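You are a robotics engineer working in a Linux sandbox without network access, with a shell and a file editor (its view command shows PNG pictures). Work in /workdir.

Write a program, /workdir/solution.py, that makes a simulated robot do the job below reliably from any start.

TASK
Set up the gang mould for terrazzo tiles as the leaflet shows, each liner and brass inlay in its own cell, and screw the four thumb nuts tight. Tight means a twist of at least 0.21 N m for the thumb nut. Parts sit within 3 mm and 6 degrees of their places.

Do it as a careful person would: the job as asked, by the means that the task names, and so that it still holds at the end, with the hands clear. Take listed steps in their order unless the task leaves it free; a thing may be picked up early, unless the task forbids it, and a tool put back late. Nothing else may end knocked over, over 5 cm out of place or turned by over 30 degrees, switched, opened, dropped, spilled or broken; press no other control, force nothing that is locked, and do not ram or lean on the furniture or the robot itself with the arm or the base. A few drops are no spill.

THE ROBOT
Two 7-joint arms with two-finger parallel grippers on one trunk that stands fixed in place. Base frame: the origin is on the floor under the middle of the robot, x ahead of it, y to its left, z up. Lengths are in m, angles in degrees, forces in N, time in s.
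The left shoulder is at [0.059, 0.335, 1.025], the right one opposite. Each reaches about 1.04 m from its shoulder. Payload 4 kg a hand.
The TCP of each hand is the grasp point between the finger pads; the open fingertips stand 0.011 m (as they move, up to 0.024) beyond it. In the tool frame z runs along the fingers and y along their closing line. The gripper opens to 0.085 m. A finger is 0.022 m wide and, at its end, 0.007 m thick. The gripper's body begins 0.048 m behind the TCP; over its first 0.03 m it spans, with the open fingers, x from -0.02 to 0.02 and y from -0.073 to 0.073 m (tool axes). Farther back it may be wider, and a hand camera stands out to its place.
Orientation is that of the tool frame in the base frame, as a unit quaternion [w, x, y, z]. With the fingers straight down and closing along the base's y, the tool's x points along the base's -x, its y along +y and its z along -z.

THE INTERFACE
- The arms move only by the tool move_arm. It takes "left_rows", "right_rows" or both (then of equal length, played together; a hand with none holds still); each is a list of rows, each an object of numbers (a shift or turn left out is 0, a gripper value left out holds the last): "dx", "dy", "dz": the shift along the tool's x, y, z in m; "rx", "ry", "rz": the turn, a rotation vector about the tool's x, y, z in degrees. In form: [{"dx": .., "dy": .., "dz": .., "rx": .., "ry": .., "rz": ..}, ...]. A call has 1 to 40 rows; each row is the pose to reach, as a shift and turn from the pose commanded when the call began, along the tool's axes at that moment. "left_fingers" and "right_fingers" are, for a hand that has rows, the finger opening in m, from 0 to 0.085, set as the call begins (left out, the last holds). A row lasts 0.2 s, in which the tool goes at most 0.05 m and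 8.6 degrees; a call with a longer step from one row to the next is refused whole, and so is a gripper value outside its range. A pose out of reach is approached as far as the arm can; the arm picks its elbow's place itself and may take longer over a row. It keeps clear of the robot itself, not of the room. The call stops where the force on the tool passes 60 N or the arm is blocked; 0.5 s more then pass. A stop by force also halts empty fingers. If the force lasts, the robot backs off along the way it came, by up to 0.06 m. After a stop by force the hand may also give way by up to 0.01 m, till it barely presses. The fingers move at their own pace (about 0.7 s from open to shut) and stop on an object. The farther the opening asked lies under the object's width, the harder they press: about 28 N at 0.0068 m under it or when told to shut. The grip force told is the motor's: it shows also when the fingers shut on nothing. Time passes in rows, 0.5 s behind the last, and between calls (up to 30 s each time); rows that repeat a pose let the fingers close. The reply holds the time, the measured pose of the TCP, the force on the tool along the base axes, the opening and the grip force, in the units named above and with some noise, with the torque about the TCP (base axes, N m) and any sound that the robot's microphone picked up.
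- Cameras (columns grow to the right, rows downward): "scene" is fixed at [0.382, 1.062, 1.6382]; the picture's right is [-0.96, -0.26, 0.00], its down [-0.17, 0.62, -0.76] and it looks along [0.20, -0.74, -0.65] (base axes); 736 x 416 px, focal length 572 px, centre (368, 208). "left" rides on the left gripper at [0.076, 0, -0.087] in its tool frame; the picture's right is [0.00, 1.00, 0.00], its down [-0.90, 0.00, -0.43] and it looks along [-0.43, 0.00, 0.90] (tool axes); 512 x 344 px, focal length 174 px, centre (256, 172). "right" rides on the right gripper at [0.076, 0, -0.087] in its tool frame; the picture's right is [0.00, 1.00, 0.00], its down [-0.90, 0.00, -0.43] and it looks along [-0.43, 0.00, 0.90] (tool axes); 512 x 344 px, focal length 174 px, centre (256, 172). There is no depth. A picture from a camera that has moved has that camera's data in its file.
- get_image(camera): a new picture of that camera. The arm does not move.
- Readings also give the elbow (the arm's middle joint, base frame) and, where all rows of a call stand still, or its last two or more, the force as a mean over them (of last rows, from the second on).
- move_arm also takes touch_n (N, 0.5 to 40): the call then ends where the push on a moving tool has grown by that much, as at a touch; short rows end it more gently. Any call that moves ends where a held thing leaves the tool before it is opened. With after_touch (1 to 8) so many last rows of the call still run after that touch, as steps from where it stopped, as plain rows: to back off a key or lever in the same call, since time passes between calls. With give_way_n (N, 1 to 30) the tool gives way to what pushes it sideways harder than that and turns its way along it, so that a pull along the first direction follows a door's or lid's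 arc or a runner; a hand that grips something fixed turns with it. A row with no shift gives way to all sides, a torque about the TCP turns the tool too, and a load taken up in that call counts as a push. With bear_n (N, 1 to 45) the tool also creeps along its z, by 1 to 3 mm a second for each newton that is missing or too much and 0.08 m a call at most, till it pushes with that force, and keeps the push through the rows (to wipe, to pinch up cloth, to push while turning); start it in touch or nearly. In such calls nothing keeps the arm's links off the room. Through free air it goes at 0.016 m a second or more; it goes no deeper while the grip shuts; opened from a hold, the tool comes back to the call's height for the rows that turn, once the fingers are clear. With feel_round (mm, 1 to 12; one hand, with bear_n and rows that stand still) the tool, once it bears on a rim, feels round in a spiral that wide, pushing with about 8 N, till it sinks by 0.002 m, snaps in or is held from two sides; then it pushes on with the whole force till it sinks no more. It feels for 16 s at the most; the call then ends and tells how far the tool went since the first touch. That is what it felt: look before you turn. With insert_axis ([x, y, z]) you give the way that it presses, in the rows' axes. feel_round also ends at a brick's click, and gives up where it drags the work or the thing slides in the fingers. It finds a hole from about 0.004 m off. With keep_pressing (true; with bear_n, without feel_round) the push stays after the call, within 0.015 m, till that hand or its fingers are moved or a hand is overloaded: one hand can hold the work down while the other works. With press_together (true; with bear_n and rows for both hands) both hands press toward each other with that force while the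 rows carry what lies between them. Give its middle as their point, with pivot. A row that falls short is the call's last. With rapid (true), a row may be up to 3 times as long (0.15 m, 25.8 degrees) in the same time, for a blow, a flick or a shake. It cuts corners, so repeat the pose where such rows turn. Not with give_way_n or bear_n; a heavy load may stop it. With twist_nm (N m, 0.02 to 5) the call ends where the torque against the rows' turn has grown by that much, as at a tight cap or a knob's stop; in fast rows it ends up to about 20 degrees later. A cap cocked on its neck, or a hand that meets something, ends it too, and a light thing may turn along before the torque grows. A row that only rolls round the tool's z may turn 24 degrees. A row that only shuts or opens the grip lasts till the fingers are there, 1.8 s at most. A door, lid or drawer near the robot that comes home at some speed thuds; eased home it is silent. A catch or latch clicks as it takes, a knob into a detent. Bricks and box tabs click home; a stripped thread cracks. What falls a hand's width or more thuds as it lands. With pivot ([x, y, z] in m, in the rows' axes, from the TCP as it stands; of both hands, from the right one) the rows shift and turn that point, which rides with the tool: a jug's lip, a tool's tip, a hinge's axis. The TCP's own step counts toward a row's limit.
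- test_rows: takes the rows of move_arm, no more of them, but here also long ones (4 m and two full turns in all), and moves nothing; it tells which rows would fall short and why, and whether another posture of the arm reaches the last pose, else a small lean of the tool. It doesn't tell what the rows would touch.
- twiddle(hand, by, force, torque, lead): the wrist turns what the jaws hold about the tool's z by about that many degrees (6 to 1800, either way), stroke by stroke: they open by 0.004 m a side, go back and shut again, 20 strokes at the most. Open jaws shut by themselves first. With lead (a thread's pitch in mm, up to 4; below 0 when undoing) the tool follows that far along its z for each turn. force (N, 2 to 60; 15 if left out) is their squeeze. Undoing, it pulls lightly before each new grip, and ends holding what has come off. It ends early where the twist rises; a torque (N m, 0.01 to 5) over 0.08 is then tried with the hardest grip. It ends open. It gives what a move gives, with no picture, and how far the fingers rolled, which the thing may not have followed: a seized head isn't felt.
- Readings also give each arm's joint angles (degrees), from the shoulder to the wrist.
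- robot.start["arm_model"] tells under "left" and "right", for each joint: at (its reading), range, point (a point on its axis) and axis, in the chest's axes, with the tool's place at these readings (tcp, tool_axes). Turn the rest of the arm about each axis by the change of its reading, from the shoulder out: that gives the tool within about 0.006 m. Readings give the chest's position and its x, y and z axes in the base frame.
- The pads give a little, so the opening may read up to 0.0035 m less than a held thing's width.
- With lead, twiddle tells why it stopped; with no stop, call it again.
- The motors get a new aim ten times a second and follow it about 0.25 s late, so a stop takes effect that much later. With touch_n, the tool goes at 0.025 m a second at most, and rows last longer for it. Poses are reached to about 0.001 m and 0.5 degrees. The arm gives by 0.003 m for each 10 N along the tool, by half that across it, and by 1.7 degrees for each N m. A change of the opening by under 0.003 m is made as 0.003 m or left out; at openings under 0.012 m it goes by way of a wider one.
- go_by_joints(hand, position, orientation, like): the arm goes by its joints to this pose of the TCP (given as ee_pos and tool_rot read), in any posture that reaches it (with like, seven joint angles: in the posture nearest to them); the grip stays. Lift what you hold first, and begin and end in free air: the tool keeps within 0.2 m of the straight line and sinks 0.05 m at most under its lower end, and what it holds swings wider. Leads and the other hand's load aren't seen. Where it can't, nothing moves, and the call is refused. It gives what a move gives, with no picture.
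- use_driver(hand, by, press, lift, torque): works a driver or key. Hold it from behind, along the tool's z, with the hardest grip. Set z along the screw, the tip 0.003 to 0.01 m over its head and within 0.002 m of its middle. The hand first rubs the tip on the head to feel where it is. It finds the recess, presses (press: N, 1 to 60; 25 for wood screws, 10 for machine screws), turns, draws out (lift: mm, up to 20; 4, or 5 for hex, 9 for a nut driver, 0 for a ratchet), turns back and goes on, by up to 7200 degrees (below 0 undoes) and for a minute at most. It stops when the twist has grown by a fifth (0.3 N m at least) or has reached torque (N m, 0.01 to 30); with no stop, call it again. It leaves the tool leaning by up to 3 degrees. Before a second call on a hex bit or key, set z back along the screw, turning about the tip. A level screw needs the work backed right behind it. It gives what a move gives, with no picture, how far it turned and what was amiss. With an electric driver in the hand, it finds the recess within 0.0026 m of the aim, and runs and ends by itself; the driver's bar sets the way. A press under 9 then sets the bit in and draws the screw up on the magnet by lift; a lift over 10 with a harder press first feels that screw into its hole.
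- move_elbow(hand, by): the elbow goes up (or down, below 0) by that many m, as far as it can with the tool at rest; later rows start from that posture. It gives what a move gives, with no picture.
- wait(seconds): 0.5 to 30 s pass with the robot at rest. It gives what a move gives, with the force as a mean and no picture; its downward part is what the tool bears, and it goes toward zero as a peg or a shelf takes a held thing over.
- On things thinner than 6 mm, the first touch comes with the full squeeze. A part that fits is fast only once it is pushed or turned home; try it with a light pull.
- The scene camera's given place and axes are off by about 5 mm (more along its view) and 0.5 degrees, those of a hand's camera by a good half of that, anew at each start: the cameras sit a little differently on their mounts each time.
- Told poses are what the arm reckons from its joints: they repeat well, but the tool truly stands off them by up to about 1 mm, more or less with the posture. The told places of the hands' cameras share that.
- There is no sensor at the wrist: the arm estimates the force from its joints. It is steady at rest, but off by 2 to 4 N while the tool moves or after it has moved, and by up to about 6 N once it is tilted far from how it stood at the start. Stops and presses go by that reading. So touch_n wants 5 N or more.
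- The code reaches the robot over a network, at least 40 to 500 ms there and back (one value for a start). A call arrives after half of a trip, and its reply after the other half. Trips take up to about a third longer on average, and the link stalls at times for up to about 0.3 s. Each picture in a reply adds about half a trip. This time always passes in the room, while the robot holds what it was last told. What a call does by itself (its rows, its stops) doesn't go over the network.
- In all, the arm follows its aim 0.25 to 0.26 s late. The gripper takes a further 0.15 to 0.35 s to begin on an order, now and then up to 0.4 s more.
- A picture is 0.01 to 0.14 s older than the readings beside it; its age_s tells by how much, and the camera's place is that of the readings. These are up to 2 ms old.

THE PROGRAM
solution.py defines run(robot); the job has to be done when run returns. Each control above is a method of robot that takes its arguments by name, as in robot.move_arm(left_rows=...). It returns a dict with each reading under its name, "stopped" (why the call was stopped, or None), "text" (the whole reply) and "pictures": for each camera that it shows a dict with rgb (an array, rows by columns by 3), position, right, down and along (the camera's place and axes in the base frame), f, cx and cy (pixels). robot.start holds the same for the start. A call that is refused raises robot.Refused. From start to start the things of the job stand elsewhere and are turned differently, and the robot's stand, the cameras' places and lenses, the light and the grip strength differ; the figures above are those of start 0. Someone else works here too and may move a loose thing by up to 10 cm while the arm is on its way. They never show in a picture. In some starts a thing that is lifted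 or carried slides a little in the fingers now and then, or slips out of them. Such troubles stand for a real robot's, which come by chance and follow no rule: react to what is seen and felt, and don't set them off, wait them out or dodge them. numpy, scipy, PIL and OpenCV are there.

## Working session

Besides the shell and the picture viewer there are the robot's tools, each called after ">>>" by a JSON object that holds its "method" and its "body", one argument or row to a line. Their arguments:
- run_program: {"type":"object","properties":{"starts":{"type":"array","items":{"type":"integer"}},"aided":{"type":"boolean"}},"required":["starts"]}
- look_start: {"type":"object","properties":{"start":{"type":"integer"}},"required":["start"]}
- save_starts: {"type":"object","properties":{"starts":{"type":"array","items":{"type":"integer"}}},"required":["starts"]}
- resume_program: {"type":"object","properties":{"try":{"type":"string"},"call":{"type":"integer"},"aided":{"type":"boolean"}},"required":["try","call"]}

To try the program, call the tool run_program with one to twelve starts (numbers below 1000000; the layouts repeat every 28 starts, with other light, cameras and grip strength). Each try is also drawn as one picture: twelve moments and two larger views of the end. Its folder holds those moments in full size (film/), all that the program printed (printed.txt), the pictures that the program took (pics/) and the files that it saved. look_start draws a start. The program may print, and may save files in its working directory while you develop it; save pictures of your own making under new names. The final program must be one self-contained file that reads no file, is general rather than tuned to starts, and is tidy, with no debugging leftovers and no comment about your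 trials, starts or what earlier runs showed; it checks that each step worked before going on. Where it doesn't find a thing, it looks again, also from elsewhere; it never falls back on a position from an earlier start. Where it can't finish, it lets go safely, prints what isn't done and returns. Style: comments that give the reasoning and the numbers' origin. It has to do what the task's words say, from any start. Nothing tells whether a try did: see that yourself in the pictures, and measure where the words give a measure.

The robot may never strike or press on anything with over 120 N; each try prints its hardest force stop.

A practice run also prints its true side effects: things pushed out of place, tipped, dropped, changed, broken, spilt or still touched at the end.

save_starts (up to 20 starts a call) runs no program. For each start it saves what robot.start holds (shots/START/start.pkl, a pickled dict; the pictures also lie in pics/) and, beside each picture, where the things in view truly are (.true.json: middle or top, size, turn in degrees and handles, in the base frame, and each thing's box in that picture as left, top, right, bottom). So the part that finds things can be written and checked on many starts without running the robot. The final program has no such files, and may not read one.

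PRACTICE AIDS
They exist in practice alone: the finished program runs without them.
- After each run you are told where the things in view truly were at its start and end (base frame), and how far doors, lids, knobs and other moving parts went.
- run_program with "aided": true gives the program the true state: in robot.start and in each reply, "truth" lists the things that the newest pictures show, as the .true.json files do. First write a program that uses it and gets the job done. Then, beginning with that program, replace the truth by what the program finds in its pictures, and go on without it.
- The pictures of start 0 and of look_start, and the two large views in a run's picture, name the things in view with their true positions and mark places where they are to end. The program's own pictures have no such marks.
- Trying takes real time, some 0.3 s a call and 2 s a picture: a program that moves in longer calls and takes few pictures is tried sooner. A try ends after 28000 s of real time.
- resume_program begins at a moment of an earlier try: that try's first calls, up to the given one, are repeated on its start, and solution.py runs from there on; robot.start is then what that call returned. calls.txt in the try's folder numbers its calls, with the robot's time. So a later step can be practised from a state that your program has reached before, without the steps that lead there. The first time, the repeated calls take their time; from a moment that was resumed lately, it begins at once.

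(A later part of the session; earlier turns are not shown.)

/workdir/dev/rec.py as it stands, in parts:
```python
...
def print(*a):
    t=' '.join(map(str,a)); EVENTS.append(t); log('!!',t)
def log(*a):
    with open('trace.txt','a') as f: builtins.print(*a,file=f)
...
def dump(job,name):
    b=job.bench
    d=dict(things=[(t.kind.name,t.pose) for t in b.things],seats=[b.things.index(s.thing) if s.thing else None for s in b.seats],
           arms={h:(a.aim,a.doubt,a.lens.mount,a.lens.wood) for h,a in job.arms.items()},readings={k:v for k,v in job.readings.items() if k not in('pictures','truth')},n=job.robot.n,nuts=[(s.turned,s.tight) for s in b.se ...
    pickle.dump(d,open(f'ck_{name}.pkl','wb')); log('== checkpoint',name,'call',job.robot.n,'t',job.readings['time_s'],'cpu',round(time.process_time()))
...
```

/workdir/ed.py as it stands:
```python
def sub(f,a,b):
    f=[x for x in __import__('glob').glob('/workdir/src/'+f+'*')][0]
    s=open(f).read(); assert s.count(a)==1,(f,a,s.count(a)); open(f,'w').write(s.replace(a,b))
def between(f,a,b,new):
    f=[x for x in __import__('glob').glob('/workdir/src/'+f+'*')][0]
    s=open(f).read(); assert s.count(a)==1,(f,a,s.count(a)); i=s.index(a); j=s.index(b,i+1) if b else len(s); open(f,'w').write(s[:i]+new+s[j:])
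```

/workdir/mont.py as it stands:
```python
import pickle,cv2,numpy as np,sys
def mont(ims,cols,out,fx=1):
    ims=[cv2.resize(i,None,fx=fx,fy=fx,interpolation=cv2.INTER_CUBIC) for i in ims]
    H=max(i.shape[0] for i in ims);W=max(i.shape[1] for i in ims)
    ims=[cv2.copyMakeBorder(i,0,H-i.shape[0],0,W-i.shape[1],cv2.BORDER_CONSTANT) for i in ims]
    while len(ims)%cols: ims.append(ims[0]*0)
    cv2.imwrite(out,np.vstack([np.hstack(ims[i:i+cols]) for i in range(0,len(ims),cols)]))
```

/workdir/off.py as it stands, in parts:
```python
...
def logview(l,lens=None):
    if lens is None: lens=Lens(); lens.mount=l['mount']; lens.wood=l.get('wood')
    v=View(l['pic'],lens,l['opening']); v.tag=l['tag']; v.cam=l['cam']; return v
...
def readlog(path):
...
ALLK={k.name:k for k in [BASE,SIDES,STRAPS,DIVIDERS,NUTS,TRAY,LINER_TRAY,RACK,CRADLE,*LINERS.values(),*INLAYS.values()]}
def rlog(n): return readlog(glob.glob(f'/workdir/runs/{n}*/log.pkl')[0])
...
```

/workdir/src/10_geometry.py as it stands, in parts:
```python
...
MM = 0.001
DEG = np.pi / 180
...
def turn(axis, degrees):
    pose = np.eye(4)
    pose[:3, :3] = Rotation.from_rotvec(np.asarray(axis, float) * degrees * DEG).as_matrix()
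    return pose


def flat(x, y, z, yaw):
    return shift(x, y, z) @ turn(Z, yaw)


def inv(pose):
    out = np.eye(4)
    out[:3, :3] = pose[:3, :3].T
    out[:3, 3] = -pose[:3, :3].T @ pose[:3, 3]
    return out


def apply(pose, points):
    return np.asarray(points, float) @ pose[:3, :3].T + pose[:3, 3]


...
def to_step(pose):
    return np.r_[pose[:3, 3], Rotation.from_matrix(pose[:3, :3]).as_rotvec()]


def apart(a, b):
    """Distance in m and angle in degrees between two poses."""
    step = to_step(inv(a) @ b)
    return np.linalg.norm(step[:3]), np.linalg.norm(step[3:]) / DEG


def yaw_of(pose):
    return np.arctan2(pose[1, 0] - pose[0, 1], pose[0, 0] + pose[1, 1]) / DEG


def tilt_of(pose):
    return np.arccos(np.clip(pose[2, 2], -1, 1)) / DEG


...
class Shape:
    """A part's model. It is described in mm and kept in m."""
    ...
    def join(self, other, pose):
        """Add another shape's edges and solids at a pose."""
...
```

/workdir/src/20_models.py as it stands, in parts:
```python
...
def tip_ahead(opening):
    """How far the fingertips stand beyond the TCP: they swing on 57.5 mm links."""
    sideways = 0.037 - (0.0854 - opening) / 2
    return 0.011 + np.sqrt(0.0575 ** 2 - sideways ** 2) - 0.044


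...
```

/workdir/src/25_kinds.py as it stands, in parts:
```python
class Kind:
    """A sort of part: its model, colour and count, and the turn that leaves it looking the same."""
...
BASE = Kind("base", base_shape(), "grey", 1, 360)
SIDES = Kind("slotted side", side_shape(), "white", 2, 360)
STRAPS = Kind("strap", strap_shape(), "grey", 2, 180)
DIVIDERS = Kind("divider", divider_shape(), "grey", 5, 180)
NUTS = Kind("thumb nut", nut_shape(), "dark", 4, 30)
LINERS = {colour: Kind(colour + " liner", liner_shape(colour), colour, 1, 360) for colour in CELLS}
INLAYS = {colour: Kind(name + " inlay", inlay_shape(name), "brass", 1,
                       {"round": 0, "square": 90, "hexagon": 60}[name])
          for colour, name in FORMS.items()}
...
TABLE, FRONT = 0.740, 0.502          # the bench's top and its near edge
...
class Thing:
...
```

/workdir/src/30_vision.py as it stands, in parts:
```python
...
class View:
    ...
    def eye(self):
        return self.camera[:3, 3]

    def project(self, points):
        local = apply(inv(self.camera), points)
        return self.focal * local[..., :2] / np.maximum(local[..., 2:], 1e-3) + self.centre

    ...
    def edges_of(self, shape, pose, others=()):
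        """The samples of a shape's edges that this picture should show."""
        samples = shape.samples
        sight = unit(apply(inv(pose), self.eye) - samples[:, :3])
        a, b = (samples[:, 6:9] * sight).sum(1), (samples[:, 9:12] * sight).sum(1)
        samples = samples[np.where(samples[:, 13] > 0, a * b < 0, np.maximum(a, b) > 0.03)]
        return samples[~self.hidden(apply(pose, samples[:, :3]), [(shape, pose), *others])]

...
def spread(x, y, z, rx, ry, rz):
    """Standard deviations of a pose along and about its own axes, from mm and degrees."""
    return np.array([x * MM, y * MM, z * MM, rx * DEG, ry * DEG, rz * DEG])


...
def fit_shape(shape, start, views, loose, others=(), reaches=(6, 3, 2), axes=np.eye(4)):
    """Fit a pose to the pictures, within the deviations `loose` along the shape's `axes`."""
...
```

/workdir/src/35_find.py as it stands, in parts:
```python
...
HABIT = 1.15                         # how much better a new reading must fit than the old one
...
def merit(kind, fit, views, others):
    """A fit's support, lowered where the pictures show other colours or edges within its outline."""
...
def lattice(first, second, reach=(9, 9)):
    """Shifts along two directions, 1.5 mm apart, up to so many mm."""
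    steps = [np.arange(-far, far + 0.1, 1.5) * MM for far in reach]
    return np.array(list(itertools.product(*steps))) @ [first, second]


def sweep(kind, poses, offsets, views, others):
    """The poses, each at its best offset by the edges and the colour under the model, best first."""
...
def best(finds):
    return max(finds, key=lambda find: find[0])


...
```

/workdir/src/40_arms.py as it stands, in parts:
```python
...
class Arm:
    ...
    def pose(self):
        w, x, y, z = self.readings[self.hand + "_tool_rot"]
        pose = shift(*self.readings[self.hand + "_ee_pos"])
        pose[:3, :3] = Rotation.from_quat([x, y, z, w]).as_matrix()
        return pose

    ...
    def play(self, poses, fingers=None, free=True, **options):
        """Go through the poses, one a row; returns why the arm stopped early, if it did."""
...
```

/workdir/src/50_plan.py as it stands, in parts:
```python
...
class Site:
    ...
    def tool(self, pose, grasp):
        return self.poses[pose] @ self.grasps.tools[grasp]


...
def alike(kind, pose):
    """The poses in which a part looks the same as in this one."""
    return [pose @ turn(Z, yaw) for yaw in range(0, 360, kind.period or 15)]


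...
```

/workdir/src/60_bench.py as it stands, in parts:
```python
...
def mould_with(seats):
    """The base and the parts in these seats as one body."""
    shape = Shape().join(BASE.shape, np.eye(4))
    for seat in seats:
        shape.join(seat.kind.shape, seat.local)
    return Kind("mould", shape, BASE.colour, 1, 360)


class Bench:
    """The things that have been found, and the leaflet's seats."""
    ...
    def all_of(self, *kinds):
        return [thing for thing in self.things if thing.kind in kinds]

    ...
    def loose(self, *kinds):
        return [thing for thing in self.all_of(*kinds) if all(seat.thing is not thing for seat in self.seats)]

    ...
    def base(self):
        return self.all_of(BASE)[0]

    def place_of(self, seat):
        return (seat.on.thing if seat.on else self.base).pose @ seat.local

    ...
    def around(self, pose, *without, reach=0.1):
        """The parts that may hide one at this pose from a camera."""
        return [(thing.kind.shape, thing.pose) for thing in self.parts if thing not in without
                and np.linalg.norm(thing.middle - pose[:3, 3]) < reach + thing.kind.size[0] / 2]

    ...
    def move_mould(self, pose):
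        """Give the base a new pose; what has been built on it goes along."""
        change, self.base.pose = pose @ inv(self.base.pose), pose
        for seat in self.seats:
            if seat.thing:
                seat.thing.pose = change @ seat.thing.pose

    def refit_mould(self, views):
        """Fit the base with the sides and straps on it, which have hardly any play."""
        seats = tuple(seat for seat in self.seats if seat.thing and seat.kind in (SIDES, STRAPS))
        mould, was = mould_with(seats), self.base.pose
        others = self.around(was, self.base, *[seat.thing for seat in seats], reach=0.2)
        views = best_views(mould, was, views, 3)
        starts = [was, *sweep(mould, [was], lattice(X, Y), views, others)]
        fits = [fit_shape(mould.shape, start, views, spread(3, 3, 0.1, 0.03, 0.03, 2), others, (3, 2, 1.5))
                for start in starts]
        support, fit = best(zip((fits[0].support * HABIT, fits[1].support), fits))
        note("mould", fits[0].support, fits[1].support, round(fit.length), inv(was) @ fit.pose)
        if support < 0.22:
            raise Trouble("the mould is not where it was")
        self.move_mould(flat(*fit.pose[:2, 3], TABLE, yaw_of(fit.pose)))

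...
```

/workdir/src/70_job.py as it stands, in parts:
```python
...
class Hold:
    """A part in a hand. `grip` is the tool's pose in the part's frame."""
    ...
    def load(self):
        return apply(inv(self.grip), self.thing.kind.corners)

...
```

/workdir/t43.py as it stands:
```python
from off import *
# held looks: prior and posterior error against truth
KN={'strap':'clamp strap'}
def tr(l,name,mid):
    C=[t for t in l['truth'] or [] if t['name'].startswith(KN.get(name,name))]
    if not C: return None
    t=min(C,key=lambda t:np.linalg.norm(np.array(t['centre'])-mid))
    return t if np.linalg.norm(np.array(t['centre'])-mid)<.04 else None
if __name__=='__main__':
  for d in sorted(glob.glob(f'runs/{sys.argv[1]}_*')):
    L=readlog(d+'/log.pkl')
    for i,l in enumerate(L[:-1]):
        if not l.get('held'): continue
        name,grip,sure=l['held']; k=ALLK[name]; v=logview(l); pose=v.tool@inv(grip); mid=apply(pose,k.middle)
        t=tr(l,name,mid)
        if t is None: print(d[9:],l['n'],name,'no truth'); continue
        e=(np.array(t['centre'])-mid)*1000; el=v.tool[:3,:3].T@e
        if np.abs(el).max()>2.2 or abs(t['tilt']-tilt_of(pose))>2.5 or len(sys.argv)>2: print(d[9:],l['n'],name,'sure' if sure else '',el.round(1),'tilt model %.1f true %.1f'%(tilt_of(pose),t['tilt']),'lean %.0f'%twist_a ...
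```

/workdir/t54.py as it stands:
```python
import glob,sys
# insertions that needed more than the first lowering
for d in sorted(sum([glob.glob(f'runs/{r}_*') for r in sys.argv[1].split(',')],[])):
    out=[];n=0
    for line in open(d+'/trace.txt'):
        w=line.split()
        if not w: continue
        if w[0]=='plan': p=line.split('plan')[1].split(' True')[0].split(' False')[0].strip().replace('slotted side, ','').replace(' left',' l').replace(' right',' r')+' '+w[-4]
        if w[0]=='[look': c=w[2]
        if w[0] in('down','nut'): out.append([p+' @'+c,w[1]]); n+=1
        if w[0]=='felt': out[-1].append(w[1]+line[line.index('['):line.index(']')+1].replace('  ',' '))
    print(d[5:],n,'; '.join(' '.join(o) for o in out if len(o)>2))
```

View /workdir/v/a.png

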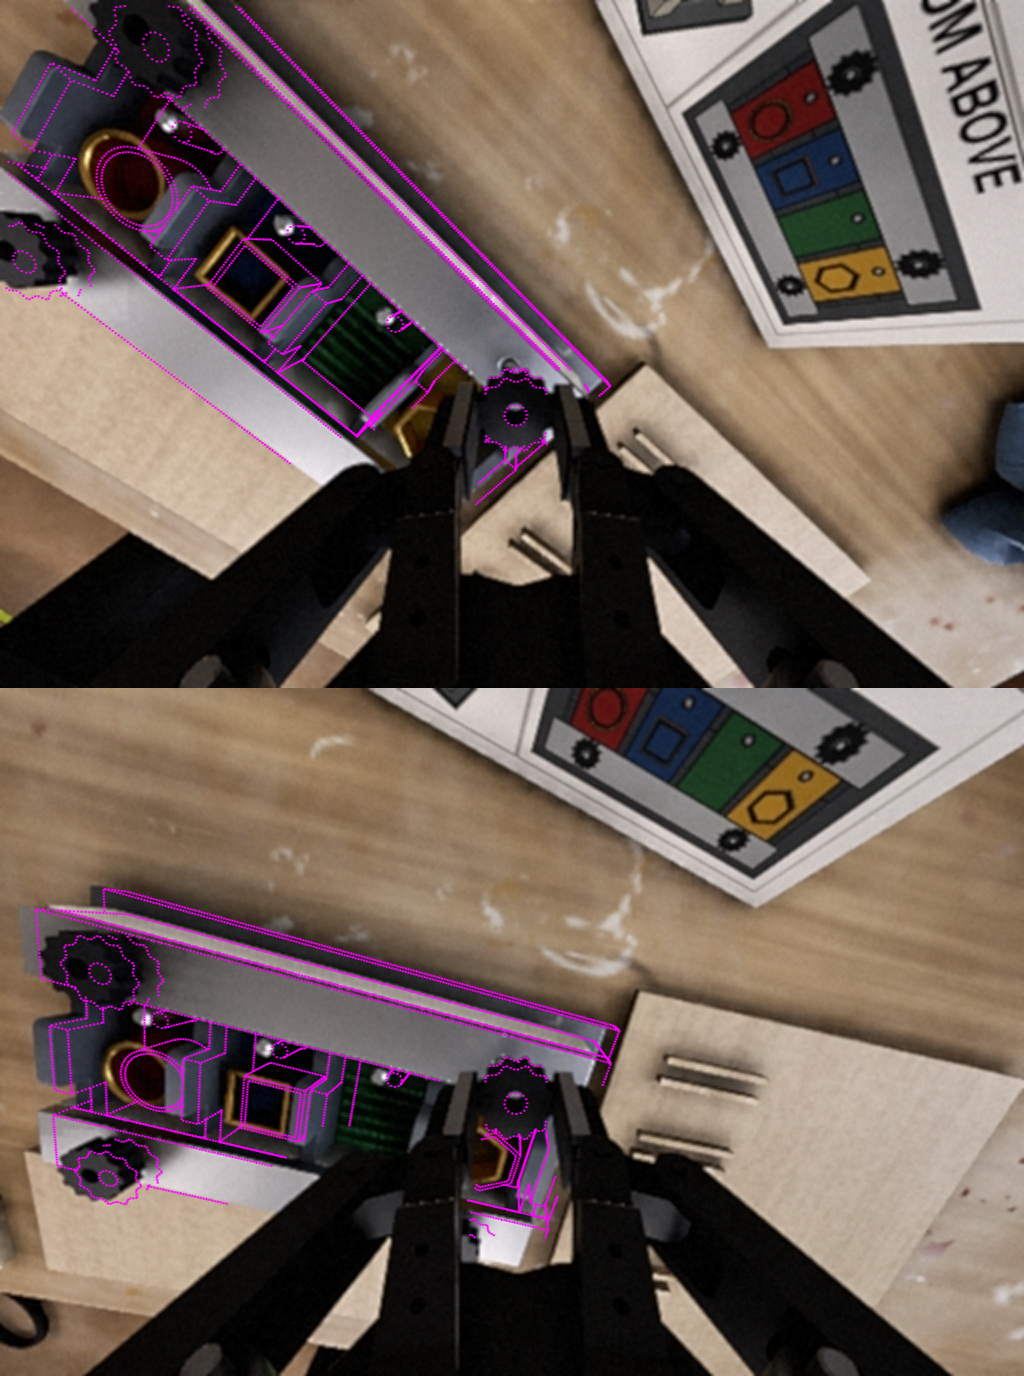

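```bash
cd /workdir && cat > t56.py <<'E'
from off import *
import re,time
# mould refit, tracked over a run, old vs new model; errors against truth in the base frame
def bench_of(l):
    b=Bench(); b.things=[Thing(ALLK[n],p) for n,p in l['things']]
    held=l['held'][0] if l.get('held') else None
    for s in b.seats:
        if s.on and not s.on.thing: continue
        for t in b.loose(s.kind):
            for p in alike(s.kind,b.place_of(s)):
                if np.linalg.norm(p[:3,3]-t.pose[:3,3])<(.008 if s.kind is NUTS else .003) and apart(p,t.pose)[1]<(20 if s.kind is NUTS else 8) and not s.thing: s.thing=t
    return b
def mlooks(d):
    out=[];n=None
    for line in open(d+'/trace.txt'):
        m=re.match(r'\s+\[look \w (\d+)',line)
        if m: n=int(m.group(1))
        if line.startswith('  mould'): out.append(n)
    return out
@functools.cache
def mw(idx,kinds):
    shape=Shape().join(BASE.shape,np.eye(4)); S=Bench().seats
    for i in idx:
        s=S[i]; shape.join(s.kind.shape,(s.on.local if s.on else np.eye(4))@s.local)
    return Kind('mould',shape,'grey',1,360)
def refit(b,v,variant):
    K={0:(SIDES,STRAPS),1:(SIDES,STRAPS,DIVIDERS,*LINERS.values(),*INLAYS.values()),2:(SIDES,STRAPS,DIVIDERS)}[variant]
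    idx=tuple(i for i,s in enumerate(b.seats) if s.thing and s.kind in K)
    mould,was=mw(idx,0),b.base.pose
    others=b.around(was,b.base,*[b.seats[i].thing for i in idx],reach=.2); views=[v]
    starts=[was,*sweep(mould,[was],lattice(X,Y),views,others)]
    fits=[fit_shape(mould.shape,s,views,spread(3,3,.1,.03,.03,2),others,(3,2,1.5)) for s in starts]
    sup,fit=best(zip((fits[0].support*HABIT,fits[1].support),fits))
    return flat(*fit.pose[:2,3],TABLE,yaw_of(fit.pose)),sup,fit.length
if __name__=='__main__':
  for d in sys.argv[1:]:
    d='runs/'+d; L=readlog(d+'/log.pkl'); ML=set(mlooks(d)); cur={}; R={0:[],1:[],2:[]}; T=None; t0=time.time()
    for i,l in enumerate(L):
        for t in l['truth'] or []:
            if 'mould base' in t['name']: T=flat(*t['centre'][:2],TABLE,t['yaw'])
        if l['n'] not in ML: continue
        b=bench_of(l); ns=sum(bool(s.thing) for s in b.seats)
        if ns<3 or not (l['held'] or L[i-1].get('held') or ns>15): continue
        v=logview(l)
        for var in R:
            if l['held']:
                k=ALLK[l['held'][0]]; th=min(b.loose(k) or b.all_of(k),key=lambda t:np.linalg.norm(t.middle-v.tool[:3,3]))
                nx=L[i+1]['things'] if i+1<len(L) else None
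                th.pose=v.tool@inv(l['held'][1])
            if var in cur: b.move_mould(cur[var])
            cur[var],sup,ln=refit(b,v,var)
            e=(inv(T)@cur[var])[:2,3]*1000
            R[var].append((*e,sup,ln,ns,l['cam']=='left'))
    for var in R:
        a=np.array(R[var]); e=a[:,:2]-np.median(a[:,:2],0)
        print(d[5:],var,len(a),'med',np.median(a[:,:2],0).round(1),'rms',np.sqrt((e**2).mean(0)).round(2),'max',np.abs(e).max(0).round(1),'step rms',np.sqrt((np.diff(e,axis=0)**2).mean(0)).round(2),'min sup %.2f len %d'%(a[:,2].min(),a[:,3].min()),flush=True)
E
(python3 t56.py 029_start13 029_start2 029_start7 > o1.txt 2>&1 &  python3 t56.py 029_start8 029_start11 023_start0 > o2.txt 2>&1; wait); cat o1.txt o2.txt
```

```text
029_start13 0 54 med [-0.   0.5] rms [3.82 0.96] max [9.3 2.5] step rms [1.46 1.09] min sup 0.50 len 349
029_start13 1 54 med [-0.2  0.6] rms [0.47 0.97] max [1.1 2.5] step rms [0.55 1.12] min sup 0.49 len 627
029_start13 2 54 med [-0.2  0.5] rms [0.47 1.  ] max [1.  2.4] step rms [0.55 1.18] min sup 0.49 len 458
029_start2 0 42 med [-0.2  0.7] rms [0.53 0.52] max [1.5 2.2] step rms [0.5  0.63] min sup 0.41 len 342
029_start2 1 42 med [-0.3  0.7] rms [0.47 0.28] max [1.  0.8] step rms [0.47 0.35] min sup 0.50 len 710
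029_start2 2 42 med [-0.3  0.7] rms [0.48 0.51] max [0.9 2.1] step rms [0.48 0.62] min sup 0.41 len 491
029_start7 0 21 med [ 0.4 -0.4] rms [0.36 0.46] max [1.1 1. ] step rms [0.42 0.36] min sup 0.63 len 1177
029_start7 1 21 med [ 0.3 -0.3] rms [0.28 0.46] max [0.7 1. ] step rms [0.31 0.35] min sup 0.58 len 2735
029_start7 2 21 med [ 0.3 -0.4] rms [0.34 0.46] max [1.1 1. ] step rms [0.41 0.36] min sup 0.63 len 1298
029_start8 0 50 med [-0.9  1.1] rms [1.17 0.78] max [3.5 3.7] step rms [0.98 0.8 ] min sup 0.50 len 168
029_start8 1 50 med [-1.   1.1] rms [0.62 0.7 ] max [1.6 3. ] step rms [0.69 0.7 ] min sup 0.48 len 556
029_start8 2 50 med [-0.9  1.1] rms [0.72 0.72] max [2.3 3.3] step rms [0.84 0.73] min sup 0.50 len 262
029_start11 0 43 med [-0.1  1. ] rms [0.46 0.76] max [1.8 1.5] step rms [0.49 0.77] min sup 0.57 len 354
029_start11 1 43 med [-0.2  1. ] rms [0.37 0.73] max [1.2 1.4] step rms [0.35 0.7 ] min sup 0.56 len 721
029_start11 2 43 med [-0.2  1. ] rms [0.42 0.76] max [1.3 1.5] step rms [0.41 0.75] min sup 0.56 len 480
023_start0 0 43 med [-0.1  0.1] rms [0.78 0.69] max [1.7 1.9] step rms [0.76 0.69] min sup 0.51 len 494
023_start0 1 43 med [0.2 0. ] rms [0.74 0.6 ] max [1.6 1.9] step rms [0.77 0.62] min sup 0.52 len 860
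023_start0 2 43 med [0.  0.1] rms [0.81 0.65] max [1.9 1.9] step rms [0.8  0.65] min sup 0.50 len 630
```

```bash
cd /workdir && for s in 2 8 11 13; do echo -n "$s: "; grep '^nut' runs/029_start$s/trace.txt | awk '{printf "%s/%s ", $2,$3}'; echo; done; python3 t54.py 029 2>&1 | cut -c1-150 | head -40
```

```text
2: 6.9/True 7.1/True 7.2/True 8.9/True 
8: 7.0/True 7.4/False 5.9/False 5.1/False 5.3/False 5.5/False 5.2/False 6.3/True 7.5/True 6.9/True 
11: 7.9/True 8.8/True 7.7/True 9.1/True 
13: 7.2/True 8.0/True 7.5/False 7.0/True 8.4/False 9.1/False 9.3/False 9.1/False 8.9/False 8.7/False 7.8/True 
029_start11 21 plain side l -0.0 @90 43.2 0.2[-0.4 1.1]; green liner r 10.0 @108 28.6 2.1[-1.1 0.9]; round inlay r 20.0 @180 8.0 5.2[2.2 1.8] 5.2[1.9 
029_start13 30 plain side l 10.0 @95 44.7 36.5[-0.4 2.4] 0.8[-0.2 1.6]; square inlay r 10.0 @202 4.3 4.5[-2.4 -1. ] 4.2[-0.2 -1.2] 3.6[ 0.7 -1.3]; squ
029_start2 20 plain side l -0.0 @92 36.0 -0.1[-0.7 0.9]; blue liner l -0.0 @148 28.0 -0.4[-1.7 0.3]; hexagon inlay r -0.0 @220 4.8 0.9[-0.8 0.5]
029_start3 3 pin side r 25.0 @57 36.8 0.9[ 0.6 -1.1]; green liner r -0.0 @96 26.5 -0.4[0.4 1.3]
029_start7 13 green liner l -0.0 @91 27.6 0.1[ 1.1 -0.6]; red liner l -5.0 @143 28.2 0.8[ 1.2 -0.1]; divider 3 l 15.0 @287 4.5 -2.4[2.2 2. ]
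029_start8 27 pin side l 15.0 @57 29.9 0.0[1. 1.4]; plain side r 35.0 @78 34.8 -1.5[-0.5 -1.4]; hexagon inlay r 15.0 @310 13.1 5.2[3. 0.6] 2.1[ 1.4 -1
```

```bash
cd /workdir && python3 - <<'E'
from ed import *
sub('60','''    for seat in seats:
        shape.join(seat.kind.shape, seat.local)
''','''    for seat in seats:
        shape.join(seat.kind.shape, seat.on.local @ seat.local if seat.on else seat.local)
''')
sub('60','''        """Fit the base with the sides and straps on it, which have hardly any play."""
        seats = tuple(seat for seat in self.seats if seat.thing and seat.kind in (SIDES, STRAPS))
''','''        """Fit the base with all that is built on it, but for the nuts, whose teeth may stand anyhow."""
        seats = tuple(seat for seat in self.seats if seat.thing and seat.kind is not NUTS)
''')
sub('60','@functools.cache\ndef mould_with','@functools.lru_cache(2)\ndef mould_with')
E
cat > t57.py <<'E'
from off import *
from t43 import tr
import re
# replay of held refits: list all candidate fits with their error against truth
def cands(v,kind,grip,width,doubt):
    pose=v.tool@inv(grip)
    pads=apply(grip,Z*(tip_ahead(width)-5*MM))
    axes=flat(*pads,np.arctan2(grip[1,1],grip[0,1])/DEG-90)
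    turned=[pose@axes@turn(Y,a)@inv(axes) for a in range(-24,25,3)]
    turned+=[pose@turn(Z,a) for a in range(5,30,5) if kind is NUTS]
    others=sweep(kind,turned,lattice(v.tool[:3,0],v.tool[:3,2]),[v],())[:3]
    fits=[fit_shape(kind.shape,s,[v],d,(),(4,3,2,1.5),axes) for s,d in [(pose,doubt)]+[(s,Hold.PUSHED) for s in others]]
    return [dict(pose=f.pose,sup=f.support,len=f.length,merit=merit(kind,f,[v],()),step=to_step(inv(pose@axes)@f.pose@axes)) for f in fits]
out=[]
for d in sys.argv[2:]:
    L=readlog('runs/'+d+'/log.pkl')
    for i,l in enumerate(L):
        if not l.get('held'): continue
        name,grip,sure=l['held']; k=ALLK[name]; v=logview(l); pose=v.tool@inv(grip); mid=apply(pose,k.middle)
        t=tr(l,name,mid)
        first=not L[i-1].get('held') and d>'029'
        state='P' if not sure else 'T' if first else 'C'
        C=cands(v,k,grip,l['opening'],{'P':Hold.PUSHED,'T':Hold.TAKEN,'C':Hold.CARRIED}[state])
        out.append(dict(run=d,n=l['n'],name=name,state=state,truth=t,C=C,pose=pose,tool=v.tool,w=l['opening']))
pickle.dump(out,open(sys.argv[1],'wb'))
E
(python3 t57.py h1.pkl 029_start13 029_start2 029_start7 029_start3 023_start3 023_start1 &  python3 t57.py h2.pkl 029_start8 029_start11 023_start0 023_start2 023_start7 023_start8; wait)
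cat > t58.py <<'E'
from off import *
H=pickle.load(open('h1.pkl','rb'))+pickle.load(open('h2.pkl','rb'))
def err(h,pose):
    t=h['truth']; k=ALLK[h['name']]
    return np.linalg.norm(np.array(t['centre'])-apply(pose,k.middle))*1000,abs(t['tilt']-tilt_of(pose))
print(len(H),sum(h['truth'] is not None for h in H))
for h in H:
    if not h['truth']: continue
    C=h['C']; sc=np.array([c['merit']*c['len'] for c in C]); e0=err(h,C[0]['pose']); j=1+sc[1:].argmax(); e1=err(h,C[j]['pose'])
    far=np.abs(C[j]['step']-C[0]['step'])/np.r_[[.002]*3,[3*DEG]*3]
    if (sc[j]>1.05*sc[0] and far.max()>1) or e0[0]>3 or e0[1]>3.5:
        print(h['run'][:3],h['run'][9:],h['n'],h['name'][:9],h['state'],'prior e %.1f/%.0f'%err(h,h['pose']),'| own %.1f/%.0f m %.2f s %.2f L %d'%(*e0,C[0]['merit'],C[0]['sup'],C[0]['len']),'| alt %.1f/%.0f m %.2f s %.2f L %d'%(*e1,C[j]['merit'],C[j]['sup'],C[j]['len']),'ratio %.2f'%(sc[j]/sc[0]),(C[j]['step'][[0,2,4]]/[MM,MM,DEG]).round(0))
E
python3 t58.py
```

```text
376 283
029 13 179 round inl T prior e 1.7/0 | own 0.9/0 m 0.31 s 0.40 L 215 | alt 9.3/11 m 0.36 s 0.46 L 209 ratio 1.12 [  5.  -8. -11.]
029 13 195 square in T prior e 1.3/0 | own 1.7/0 m 0.30 s 0.42 L 178 | alt 1.6/6 m 0.59 s 0.71 L 176 ratio 1.93 [ 1. -2. -6.]
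029 13 200 square in C prior e 1.4/6 | own 2.5/6 m 0.10 s 0.42 L 173 | alt 15.2/8 m 0.17 s 0.56 L 137 ratio 1.33 [  7. -12. -14.]
029 13 202 square in C prior e 1.9/6 | own 2.4/5 m 0.11 s 0.44 L 174 | alt 1.5/1 m 0.16 s 0.56 L 172 ratio 1.46 [ 2. -3.  5.]
029 13 212 square in P prior e 2.9/6 | own 2.7/5 m 0.13 s 0.57 L 173 | alt 8.0/9 m 0.19 s 0.68 L 133 ratio 1.15 [  7.  -8. -15.]
029 13 222 square in P prior e 2.7/6 | own 0.7/1 m 0.15 s 0.63 L 172 | alt 7.6/3 m 0.16 s 0.64 L 174 ratio 1.05 [-0.  5.  4.]
029 13 236 hexagon i P prior e 3.2/4 | own 5.6/4 m 0.27 s 0.48 L 219 | alt 5.7/1 m 0.35 s 0.56 L 168 ratio 0.97 [  4.  -7. -18.]
029 13 241 hexagon i C prior e 4.4/4 | own 5.0/3 m 0.19 s 0.46 L 220 | alt 2.7/2 m 0.29 s 0.65 L 178 ratio 1.24 [ 4. -5. -6.]
029 13 263 divider T prior e 3.4/1 | own 2.7/1 m 0.24 s 0.44 L 82 | alt 4.9/6 m 0.28 s 0.46 L 88 ratio 1.26 [-0. -4. -7.]
029 13 283 divider T prior e 1.1/0 | own 1.0/0 m 0.17 s 0.36 L 102 | alt 4.2/9 m 0.21 s 0.35 L 97 ratio 1.14 [-3. -4. -9.]
029 13 288 divider C prior e 1.7/0 | own 2.0/1 m 0.35 s 0.53 L 100 | alt 5.0/2 m 0.46 s 0.65 L 107 ratio 1.43 [-2.  4.  2.]
029 13 322 divider C prior e 0.6/1 | own 1.7/0 m 0.37 s 0.55 L 116 | alt 3.7/6 m 0.38 s 0.58 L 120 ratio 1.06 [-5. -1. -7.]
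029 13 336 divider T prior e 1.4/0 | own 0.9/0 m 0.19 s 0.43 L 212 | alt 0.4/5 m 0.30 s 0.52 L 184 ratio 1.33 [ 0.  0. -5.]
029 2 124 red liner T prior e 1.8/0 | own 1.2/0 m 0.31 s 0.46 L 375 | alt 1.2/1 m 0.35 s 0.51 L 371 ratio 1.11 [ 2. -2. -1.]
029 2 129 red liner C prior e 1.1/0 | own 1.4/0 m 0.32 s 0.52 L 371 | alt 2.0/3 m 0.34 s 0.56 L 373 ratio 1.06 [-0.  2.  3.]
029 2 183 round inl C prior e 0.6/0 | own 1.5/0 m 0.11 s 0.30 L 222 | alt 7.5/11 m 0.14 s 0.38 L 224 ratio 1.34 [  4.  -7. -11.]
029 2 200 square in C prior e 2.8/2 | own 3.6/2 m 0.19 s 0.69 L 190 | alt 4.3/1 m 0.20 s 0.69 L 189 ratio 1.01 [ 1. -1. -1.]
029 2 252 divider T prior e 1.2/0 | own 0.9/0 m 0.17 s 0.38 L 104 | alt 6.1/15 m 0.21 s 0.41 L 95 ratio 1.12 [ -4.  -6. -15.]
029 2 274 divider C prior e 0.6/1 | own 0.5/0 m 0.31 s 0.50 L 106 | alt 3.7/1 m 0.37 s 0.52 L 112 ratio 1.26 [-0. -3.  2.]
029 2 291 divider C prior e 1.5/0 | own 1.6/1 m 0.33 s 0.53 L 115 | alt 4.0/4 m 0.35 s 0.52 L 126 ratio 1.19 [-4.  1. -4.]
029 2 303 divider T prior e 1.3/0 | own 1.2/0 m 0.17 s 0.48 L 179 | alt 1.1/4 m 0.24 s 0.52 L 168 ratio 1.39 [-0.  1. -4.]
029 7 206 square in T prior e 0.8/0 | own 0.8/0 m 0.31 s 0.45 L 191 | alt 1.2/5 m 0.49 s 0.69 L 190 ratio 1.60 [-0. -2. -5.]
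029 7 211 square in C prior e 2.1/5 | own 1.8/4 m 0.10 s 0.40 L 189 | alt 8.0/0 m 0.17 s 0.52 L 184 ratio 1.64 [ 3. -6.  5.]
029 7 261 divider T prior e 0.7/0 | own 0.9/0 m 0.21 s 0.41 L 224 | alt 2.3/4 m 0.33 s 0.45 L 218 ratio 1.51 [ 0. -1. -4.]
029 7 302 divider T prior e 0.9/0 | own 1.2/0 m 0.24 s 0.45 L 81 | alt 4.6/7 m 0.28 s 0.49 L 86 ratio 1.24 [-1. -4. -7.]
029 7 321 divider T prior e 1.9/0 | own 1.1/0 m 0.21 s 0.52 L 107 | alt 11.8/12 m 0.54 s 0.66 L 72 ratio 1.77 [  4. -11. -12.]
029 7 326 divider C prior e 12.6/12 | own 13.6/12 m 0.34 s 0.43 L 71 | alt 14.6/8 m 0.36 s 0.55 L 109 ratio 1.63 [ -2.   2. -20.]
023 3 160 blue line C prior e 1.0/0 | own 0.4/1 m 0.33 s 0.54 L 367 | alt 3.4/1 m 0.44 s 0.61 L 376 ratio 1.38 [-1.  2.  1.]
023 3 208 square in C prior e 1.0/0 | own 1.4/1 m 0.17 s 0.54 L 170 | alt 6.2/0 m 0.18 s 0.55 L 174 ratio 1.06 [ 4. -5.  0.]
023 3 224 hexagon i P prior e 2.2/2 | own 3.7/1 m 0.26 s 0.47 L 206 | alt 3.9/0 m 0.26 s 0.47 L 206 ratio 1.01 [-0.  2.  1.]
023 3 232 hexagon i P prior e 3.4/3 | own 3.6/3 m 0.27 s 0.50 L 205 | alt 8.6/16 m 0.28 s 0.52 L 204 ratio 1.02 [  7.  -9. -19.]
023 3 248 hexagon i P prior e 3.5/0 | own 4.2/1 m 0.29 s 0.50 L 211 | alt 2.4/1 m 0.27 s 0.48 L 208 ratio 0.92 [ 1. -1. -1.]
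023 3 258 hexagon i P prior e 3.3/0 | own 4.8/2 m 0.24 s 0.58 L 210 | alt 4.8/2 m 0.23 s 0.58 L 210 ratio 0.99 [-0.  2. -2.]
023 3 314 divider C prior e 2.7/1 | own 1.0/1 m 0.36 s 0.52 L 101 | alt 4.3/4 m 0.42 s 0.51 L 102 ratio 1.18 [ 2. -7.  6.]
023 3 331 divider C prior e 4.6/2 | own 7.0/2 m 0.34 s 0.49 L 112 | alt 10.4/1 m 0.40 s 0.59 L 110 ratio 1.18 [-1.  6.  3.]
023 3 340 divider P prior e 4.7/0 | own 4.9/0 m 0.29 s 0.49 L 117 | alt 1.8/17 m 0.20 s 0.42 L 95 ratio 0.54 [ -0.  -5. -18.]
023 3 348 divider P prior e 6.5/12 | own 7.8/11 m 0.37 s 0.52 L 122 | alt 1.6/1 m 0.43 s 0.55 L 93 ratio 0.90 [  2.  -1. -11.]
023 3 366 divider C prior e 1.5/1 | own 1.4/1 m 0.30 s 0.48 L 116 | alt 6.1/3 m 0.30 s 0.43 L 127 ratio 1.06 [-4. -5. -4.]
023 3 416 strap C prior e 0.4/0 | own 0.7/0 m 0.20 s 0.55 L 463 | alt 2.9/1 m 0.21 s 0.56 L 482 ratio 1.09 [ 0. -3. -1.]
023 3 431 strap C prior e 2.6/0 | own 3.1/0 m 0.46 s 0.74 L 497 | alt 3.2/0 m 0.46 s 0.74 L 497 ratio 1.00 [ 1.  3. -1.]
023 1 162 blue line C prior e 1.9/0 | own 1.8/1 m 0.39 s 0.63 L 367 | alt 4.2/0 m 0.41 s 0.58 L 381 ratio 1.10 [-2.  2. -1.]
023 1 198 round inl C prior e 3.3/0 | own 4.5/0 m 0.19 s 0.48 L 222 | alt 3.7/20 m 0.19 s 0.48 L 185 ratio 0.83 [  5.  -5. -20.]
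023 1 245 divider C prior e 1.7/1 | own 1.5/0 m 0.33 s 0.54 L 84 | alt 5.2/10 m 0.33 s 0.52 L 98 ratio 1.16 [ -2.   4. -11.]
023 1 279 divider C prior e 1.7/0 | own 1.6/1 m 0.37 s 0.60 L 109 | alt 3.5/2 m 0.38 s 0.57 L 122 ratio 1.14 [-3.  1. -2.]
029 8 129 green lin T prior e 2.1/0 | own 2.4/0 m 0.27 s 0.41 L 330 | alt 8.4/9 m 0.40 s 0.50 L 305 ratio 1.38 [ 8. -6. 10.]
029 8 217 red liner C prior e 2.3/0 | own 3.0/0 m 0.44 s 0.57 L 515 | alt 3.2/0 m 0.44 s 0.57 L 515 ratio 1.00 [ 0. -1.  0.]
029 8 231 blue line T prior e 1.2/0 | own 1.4/0 m 0.31 s 0.47 L 315 | alt 3.6/0 m 0.42 s 0.58 L 313 ratio 1.35 [ 1. -3. -0.]
029 8 236 blue line C prior e 0.8/0 | own 1.8/1 m 0.36 s 0.61 L 316 | alt 2.0/3 m 0.40 s 0.62 L 329 ratio 1.16 [-3. -0. -3.]
029 8 268 round inl T prior e 2.5/0 | own 2.1/0 m 0.42 s 0.58 L 211 | alt 3.0/1 m 0.47 s 0.66 L 211 ratio 1.11 [ 2. -3.  1.]
029 8 284 square in T prior e 1.7/0 | own 1.7/0 m 0.34 s 0.55 L 181 | alt 3.6/1 m 0.41 s 0.61 L 182 ratio 1.22 [ 2. -2.  0.]
029 8 303 hexagon i T prior e 5.6/18 | own 5.6/18 m 0.24 s 0.36 L 214 | alt 7.7/6 m 0.41 s 0.56 L 170 ratio 1.37 [  1.  -2. -24.]
029 8 308 hexagon i C prior e 5.2/18 | own 4.1/17 m 0.31 s 0.60 L 216 | alt 2.4/2 m 0.32 s 0.66 L 170 ratio 0.81 [ -1.   3. -16.]
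029 8 310 hexagon i C prior e 3.3/16 | own 3.7/15 m 0.33 s 0.59 L 217 | alt 2.6/2 m 0.31 s 0.65 L 172 ratio 0.75 [  3.  -4. -18.]
029 8 326 divider T prior e 1.2/0 | own 1.6/0 m 0.22 s 0.41 L 221 | alt 3.4/6 m 0.33 s 0.49 L 218 ratio 1.47 [ 1. -1. -6.]
029 8 366 divider C prior e 1.7/0 | own 1.7/0 m 0.34 s 0.56 L 113 | alt 4.9/7 m 0.42 s 0.60 L 128 ratio 1.39 [-7.  3. -7.]
029 8 383 divider C prior e 1.7/0 | own 1.1/0 m 0.35 s 0.56 L 105 | alt 7.1/10 m 0.36 s 0.58 L 111 ratio 1.10 [ -7.   7. -10.]
029 8 395 divider T prior e 0.9/0 | own 0.7/0 m 0.21 s 0.47 L 146 | alt 7.6/18 m 0.63 s 0.74 L 71 ratio 1.51 [  2.  -3. -18.]
029 8 400 divider C prior e 6.8/18 | own 7.5/18 m 0.44 s 0.49 L 71 | alt 9.5/15 m 0.47 s 0.53 L 71 ratio 1.08 [ 1. -5.  3.]
029 8 408 divider P prior e 10.7/27 | own 11.6/27 m 0.27 s 0.51 L 71 | alt 15.7/27 m 0.34 s 0.57 L 67 ratio 1.20 [ 1. -8. -0.]
029 8 410 divider C prior e 16.1/27 | own 17.1/27 m 0.43 s 0.69 L 66 | alt 22.0/21 m 0.42 s 0.66 L 70 ratio 1.03 [ 0. -8.  6.]
029 8 430 strap C prior e 1.2/0 | own 1.3/0 m 0.24 s 0.63 L 472 | alt 2.6/2 m 0.26 s 0.65 L 475 ratio 1.07 [-1. -3.  1.]
029 8 460 strap T prior e 8.4/0 | own 8.6/0 m 0.30 s 0.56 L 456 | alt 2.6/1 m 0.57 s 0.78 L 445 ratio 1.87 [ 3.  7. -1.]
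029 11 173 round inl T prior e 2.5/0 | own 2.2/0 m 0.23 s 0.39 L 244 | alt 6.3/25 m 0.43 s 0.59 L 207 ratio 1.59 [  5.  -3. -25.]
029 11 178 round inl C prior e 5.6/25 | own 2.9/25 m 0.23 s 0.66 L 204 | alt 3.7/21 m 0.23 s 0.65 L 230 ratio 1.10 [ 0.  6. -4.]
029 11 180 round inl C prior e 3.5/25 | own 3.5/25 m 0.22 s 0.64 L 204 | alt 4.7/18 m 0.20 s 0.61 L 242 ratio 1.13 [ 1.  1. -7.]
029 11 190 round inl P prior e 4.6/1 | own 3.6/1 m 0.07 s 0.32 L 200 | alt 2.6/20 m 0.17 s 0.45 L 226 ratio 2.66 [-4.  4. 21.]
029 11 192 round inl C prior e 2.8/22 | own 3.0/22 m 0.12 s 0.49 L 231 | alt 5.1/20 m 0.12 s 0.51 L 200 ratio 0.92 [-1.  3. -2.]
029 11 241 square in T prior e 1.5/1 | own 1.5/1 m 0.31 s 0.52 L 199 | alt 12.8/10 m 0.48 s 0.69 L 220 ratio 1.71 [  6. -11. -11.]
029 11 246 square in C prior e 11.7/10 | own 8.4/6 m 0.13 s 0.63 L 185 | alt 7.9/10 m 0.12 s 0.61 L 184 ratio 0.93 [ -2.   2. -20.]
029 11 248 square in C prior e 9.2/14 | own 8.6/14 m 0.15 s 0.76 L 151 | alt 10.7/5 m 0.15 s 0.75 L 154 ratio 1.01 [-0. -2. -9.]
029 11 264 hexagon i C prior e 1.2/0 | own 1.6/0 m 0.34 s 0.76 L 176 | alt 0.8/4 m 0.34 s 0.74 L 199 ratio 1.14 [ 0. -1. -4.]
029 11 349 divider T prior e 1.7/0 | own 1.1/0 m 0.30 s 0.50 L 214 | alt 3.1/3 m 0.34 s 0.56 L 217 ratio 1.14 [ 2. -3.  3.]
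023 0 259 divider C prior e 0.8/0 | own 1.3/1 m 0.34 s 0.64 L 109 | alt 4.5/6 m 0.36 s 0.63 L 110 ratio 1.07 [-3.  4. -6.]
023 0 291 divider C prior e 1.6/0 | own 1.1/1 m 0.40 s 0.70 L 112 | alt 5.1/14 m 0.50 s 0.74 L 113 ratio 1.27 [  2.  -3. -14.]
023 0 343 strap C prior e 1.1/0 | own 3.0/1 m 0.42 s 0.71 L 488 | alt 2.5/0 m 0.43 s 0.69 L 498 ratio 1.06 [-1.  1. -0.]
023 2 177 round inl C prior e 2.6/0 | own 4.5/0 m 0.16 s 0.47 L 223 | alt 3.3/14 m 0.18 s 0.51 L 190 ratio 0.96 [  4.  -3. -14.]
023 2 179 round inl P prior e 3.0/14 | own 2.5/14 m 0.14 s 0.50 L 194 | alt 5.3/1 m 0.18 s 0.54 L 224 ratio 1.47 [-1.  9. 15.]
023 2 232 divider C prior e 2.0/1 | own 0.9/0 m 0.33 s 0.45 L 104 | alt 4.7/3 m 0.38 s 0.51 L 105 ratio 1.14 [-2.  4.  4.]
023 2 250 divider C prior e 2.1/0 | own 4.7/1 m 0.40 s 0.55 L 104 | alt 4.4/1 m 0.41 s 0.54 L 103 ratio 1.02 [-1.  3.  1.]
023 2 266 divider C prior e 2.1/1 | own 3.5/0 m 0.35 s 0.50 L 111 | alt 4.8/1 m 0.34 s 0.51 L 114 ratio 1.01 [-1.  3.  0.]
023 2 282 divider C prior e 1.9/0 | own 2.4/0 m 0.36 s 0.51 L 120 | alt 5.0/7 m 0.40 s 0.57 L 128 ratio 1.20 [-5.  1. -7.]
023 8 161 blue line C prior e 1.2/0 | own 1.2/1 m 0.32 s 0.59 L 310 | alt 3.0/3 m 0.41 s 0.61 L 326 ratio 1.34 [-2. -0. -3.]
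023 8 170 blue line P prior e 3.9/23 | own 5.3/20 m 0.17 s 0.31 L 297 | alt 2.0/2 m 0.41 s 0.61 L 241 ratio 1.93 [  1.  -2. -20.]
023 8 241 hexagon i P prior e 4.0/7 | own 2.6/7 m 0.25 s 0.67 L 164 | alt 1.8/2 m 0.25 s 0.67 L 164 ratio 0.99 [ -0.   2. -10.]
023 8 308 divider C prior e 1.7/0 | own 1.6/1 m 0.36 s 0.54 L 107 | alt 4.3/2 m 0.38 s 0.51 L 122 ratio 1.20 [-3.  3. -2.]
023 8 326 divider P prior e 6.0/14 | own 6.3/14 m 0.40 s 0.57 L 70 | alt 14.6/6 m 0.38 s 0.51 L 104 ratio 1.38 [  0. -11.  -7.]
023 8 345 strap C prior e 1.7/0 | own 2.5/0 m 0.27 s 0.66 L 472 | alt 2.2/2 m 0.29 s 0.65 L 485 ratio 1.10 [ 0. -2.  2.]
```

```bash
cd /workdir && cat > t59.py <<'E'
from off import *
H=pickle.load(open('h1.pkl','rb'))+pickle.load(open('h2.pkl','rb')); ims=[]; fx=6
for a in sys.argv[1:]:
    run,n=a.split(':'); h=[h for h in H if h['run']==run and h['n']==int(n)][0]; l=[l for l in rlog(run) if l['n']==int(n)][0]; v=logview(l); k=ALLK[h['name']]
    C=h['C']; sc=np.array([c['merit']*c['len'] for c in C]); j=1+sc[1:].argmax()
    raw=cv2.resize(np.ascontiguousarray(v.rgb[...,::-1]),None,fx=fx,fy=fx,interpolation=cv2.INTER_CUBIC); raw=(255*(raw/255)**.6).astype(np.uint8); R=[raw]; P=[]
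    for c,col in ((C[0],(0,255,0)),(C[j],(255,0,255))):
        im=raw.copy(); po=c['pose']; px=v.project(apply(po,v.edges_of(k.shape,po)[:,:3])); P.append(px)
        for u in (px+.5)*fx-.5: cv2.circle(im,(int(u[0]*16),int(u[1]*16)),20,col,-1,cv2.LINE_AA,4)
        R.append(im)
    a=np.vstack(P); lo=(np.maximum(a.min(0)-10,0)*fx).astype(int); hi=((a.max(0)+10)*fx).astype(int)
    ims+=[x[lo[1]:hi[1],lo[0]:hi[0]] for x in R]
mont(ims,3,'v/a.png')
E
python3 t59.py 029_start13:195 029_start7:206 029_start11:173
```

```text
(no output)
```

View /workdir/v/a.png

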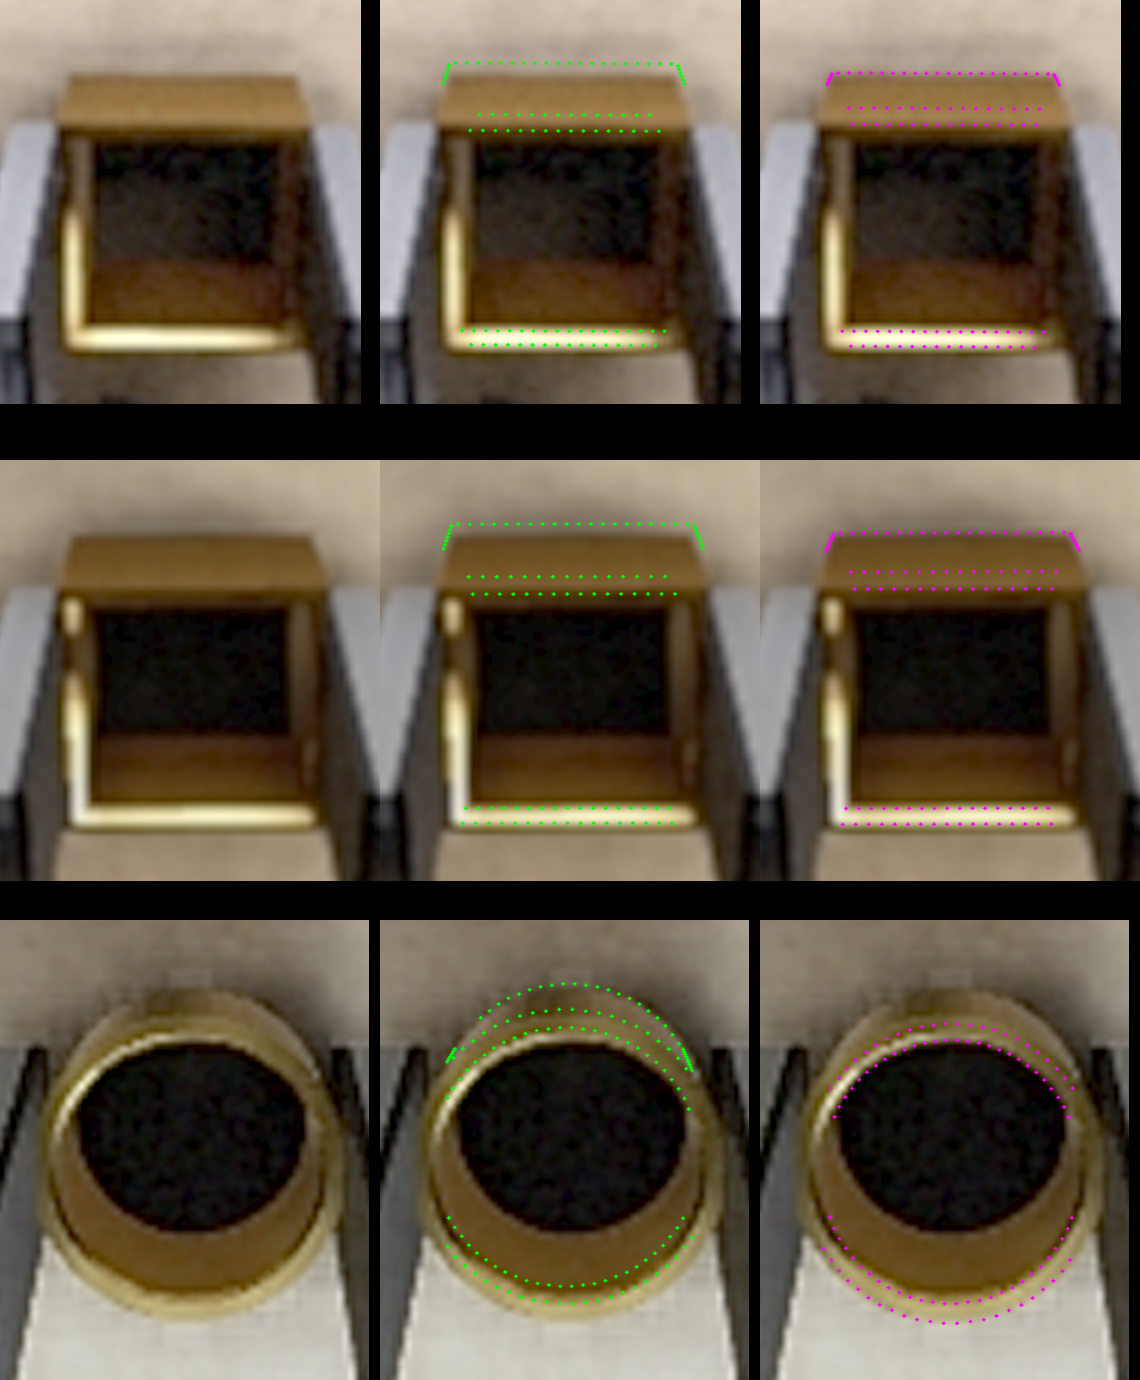

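```bash
cd /workdir && sed -i 's/fx=6/fx=5/' t59.py && python3 t59.py 029_start13:263 029_start7:261 029_start8:366
```

```text
(no output)
```

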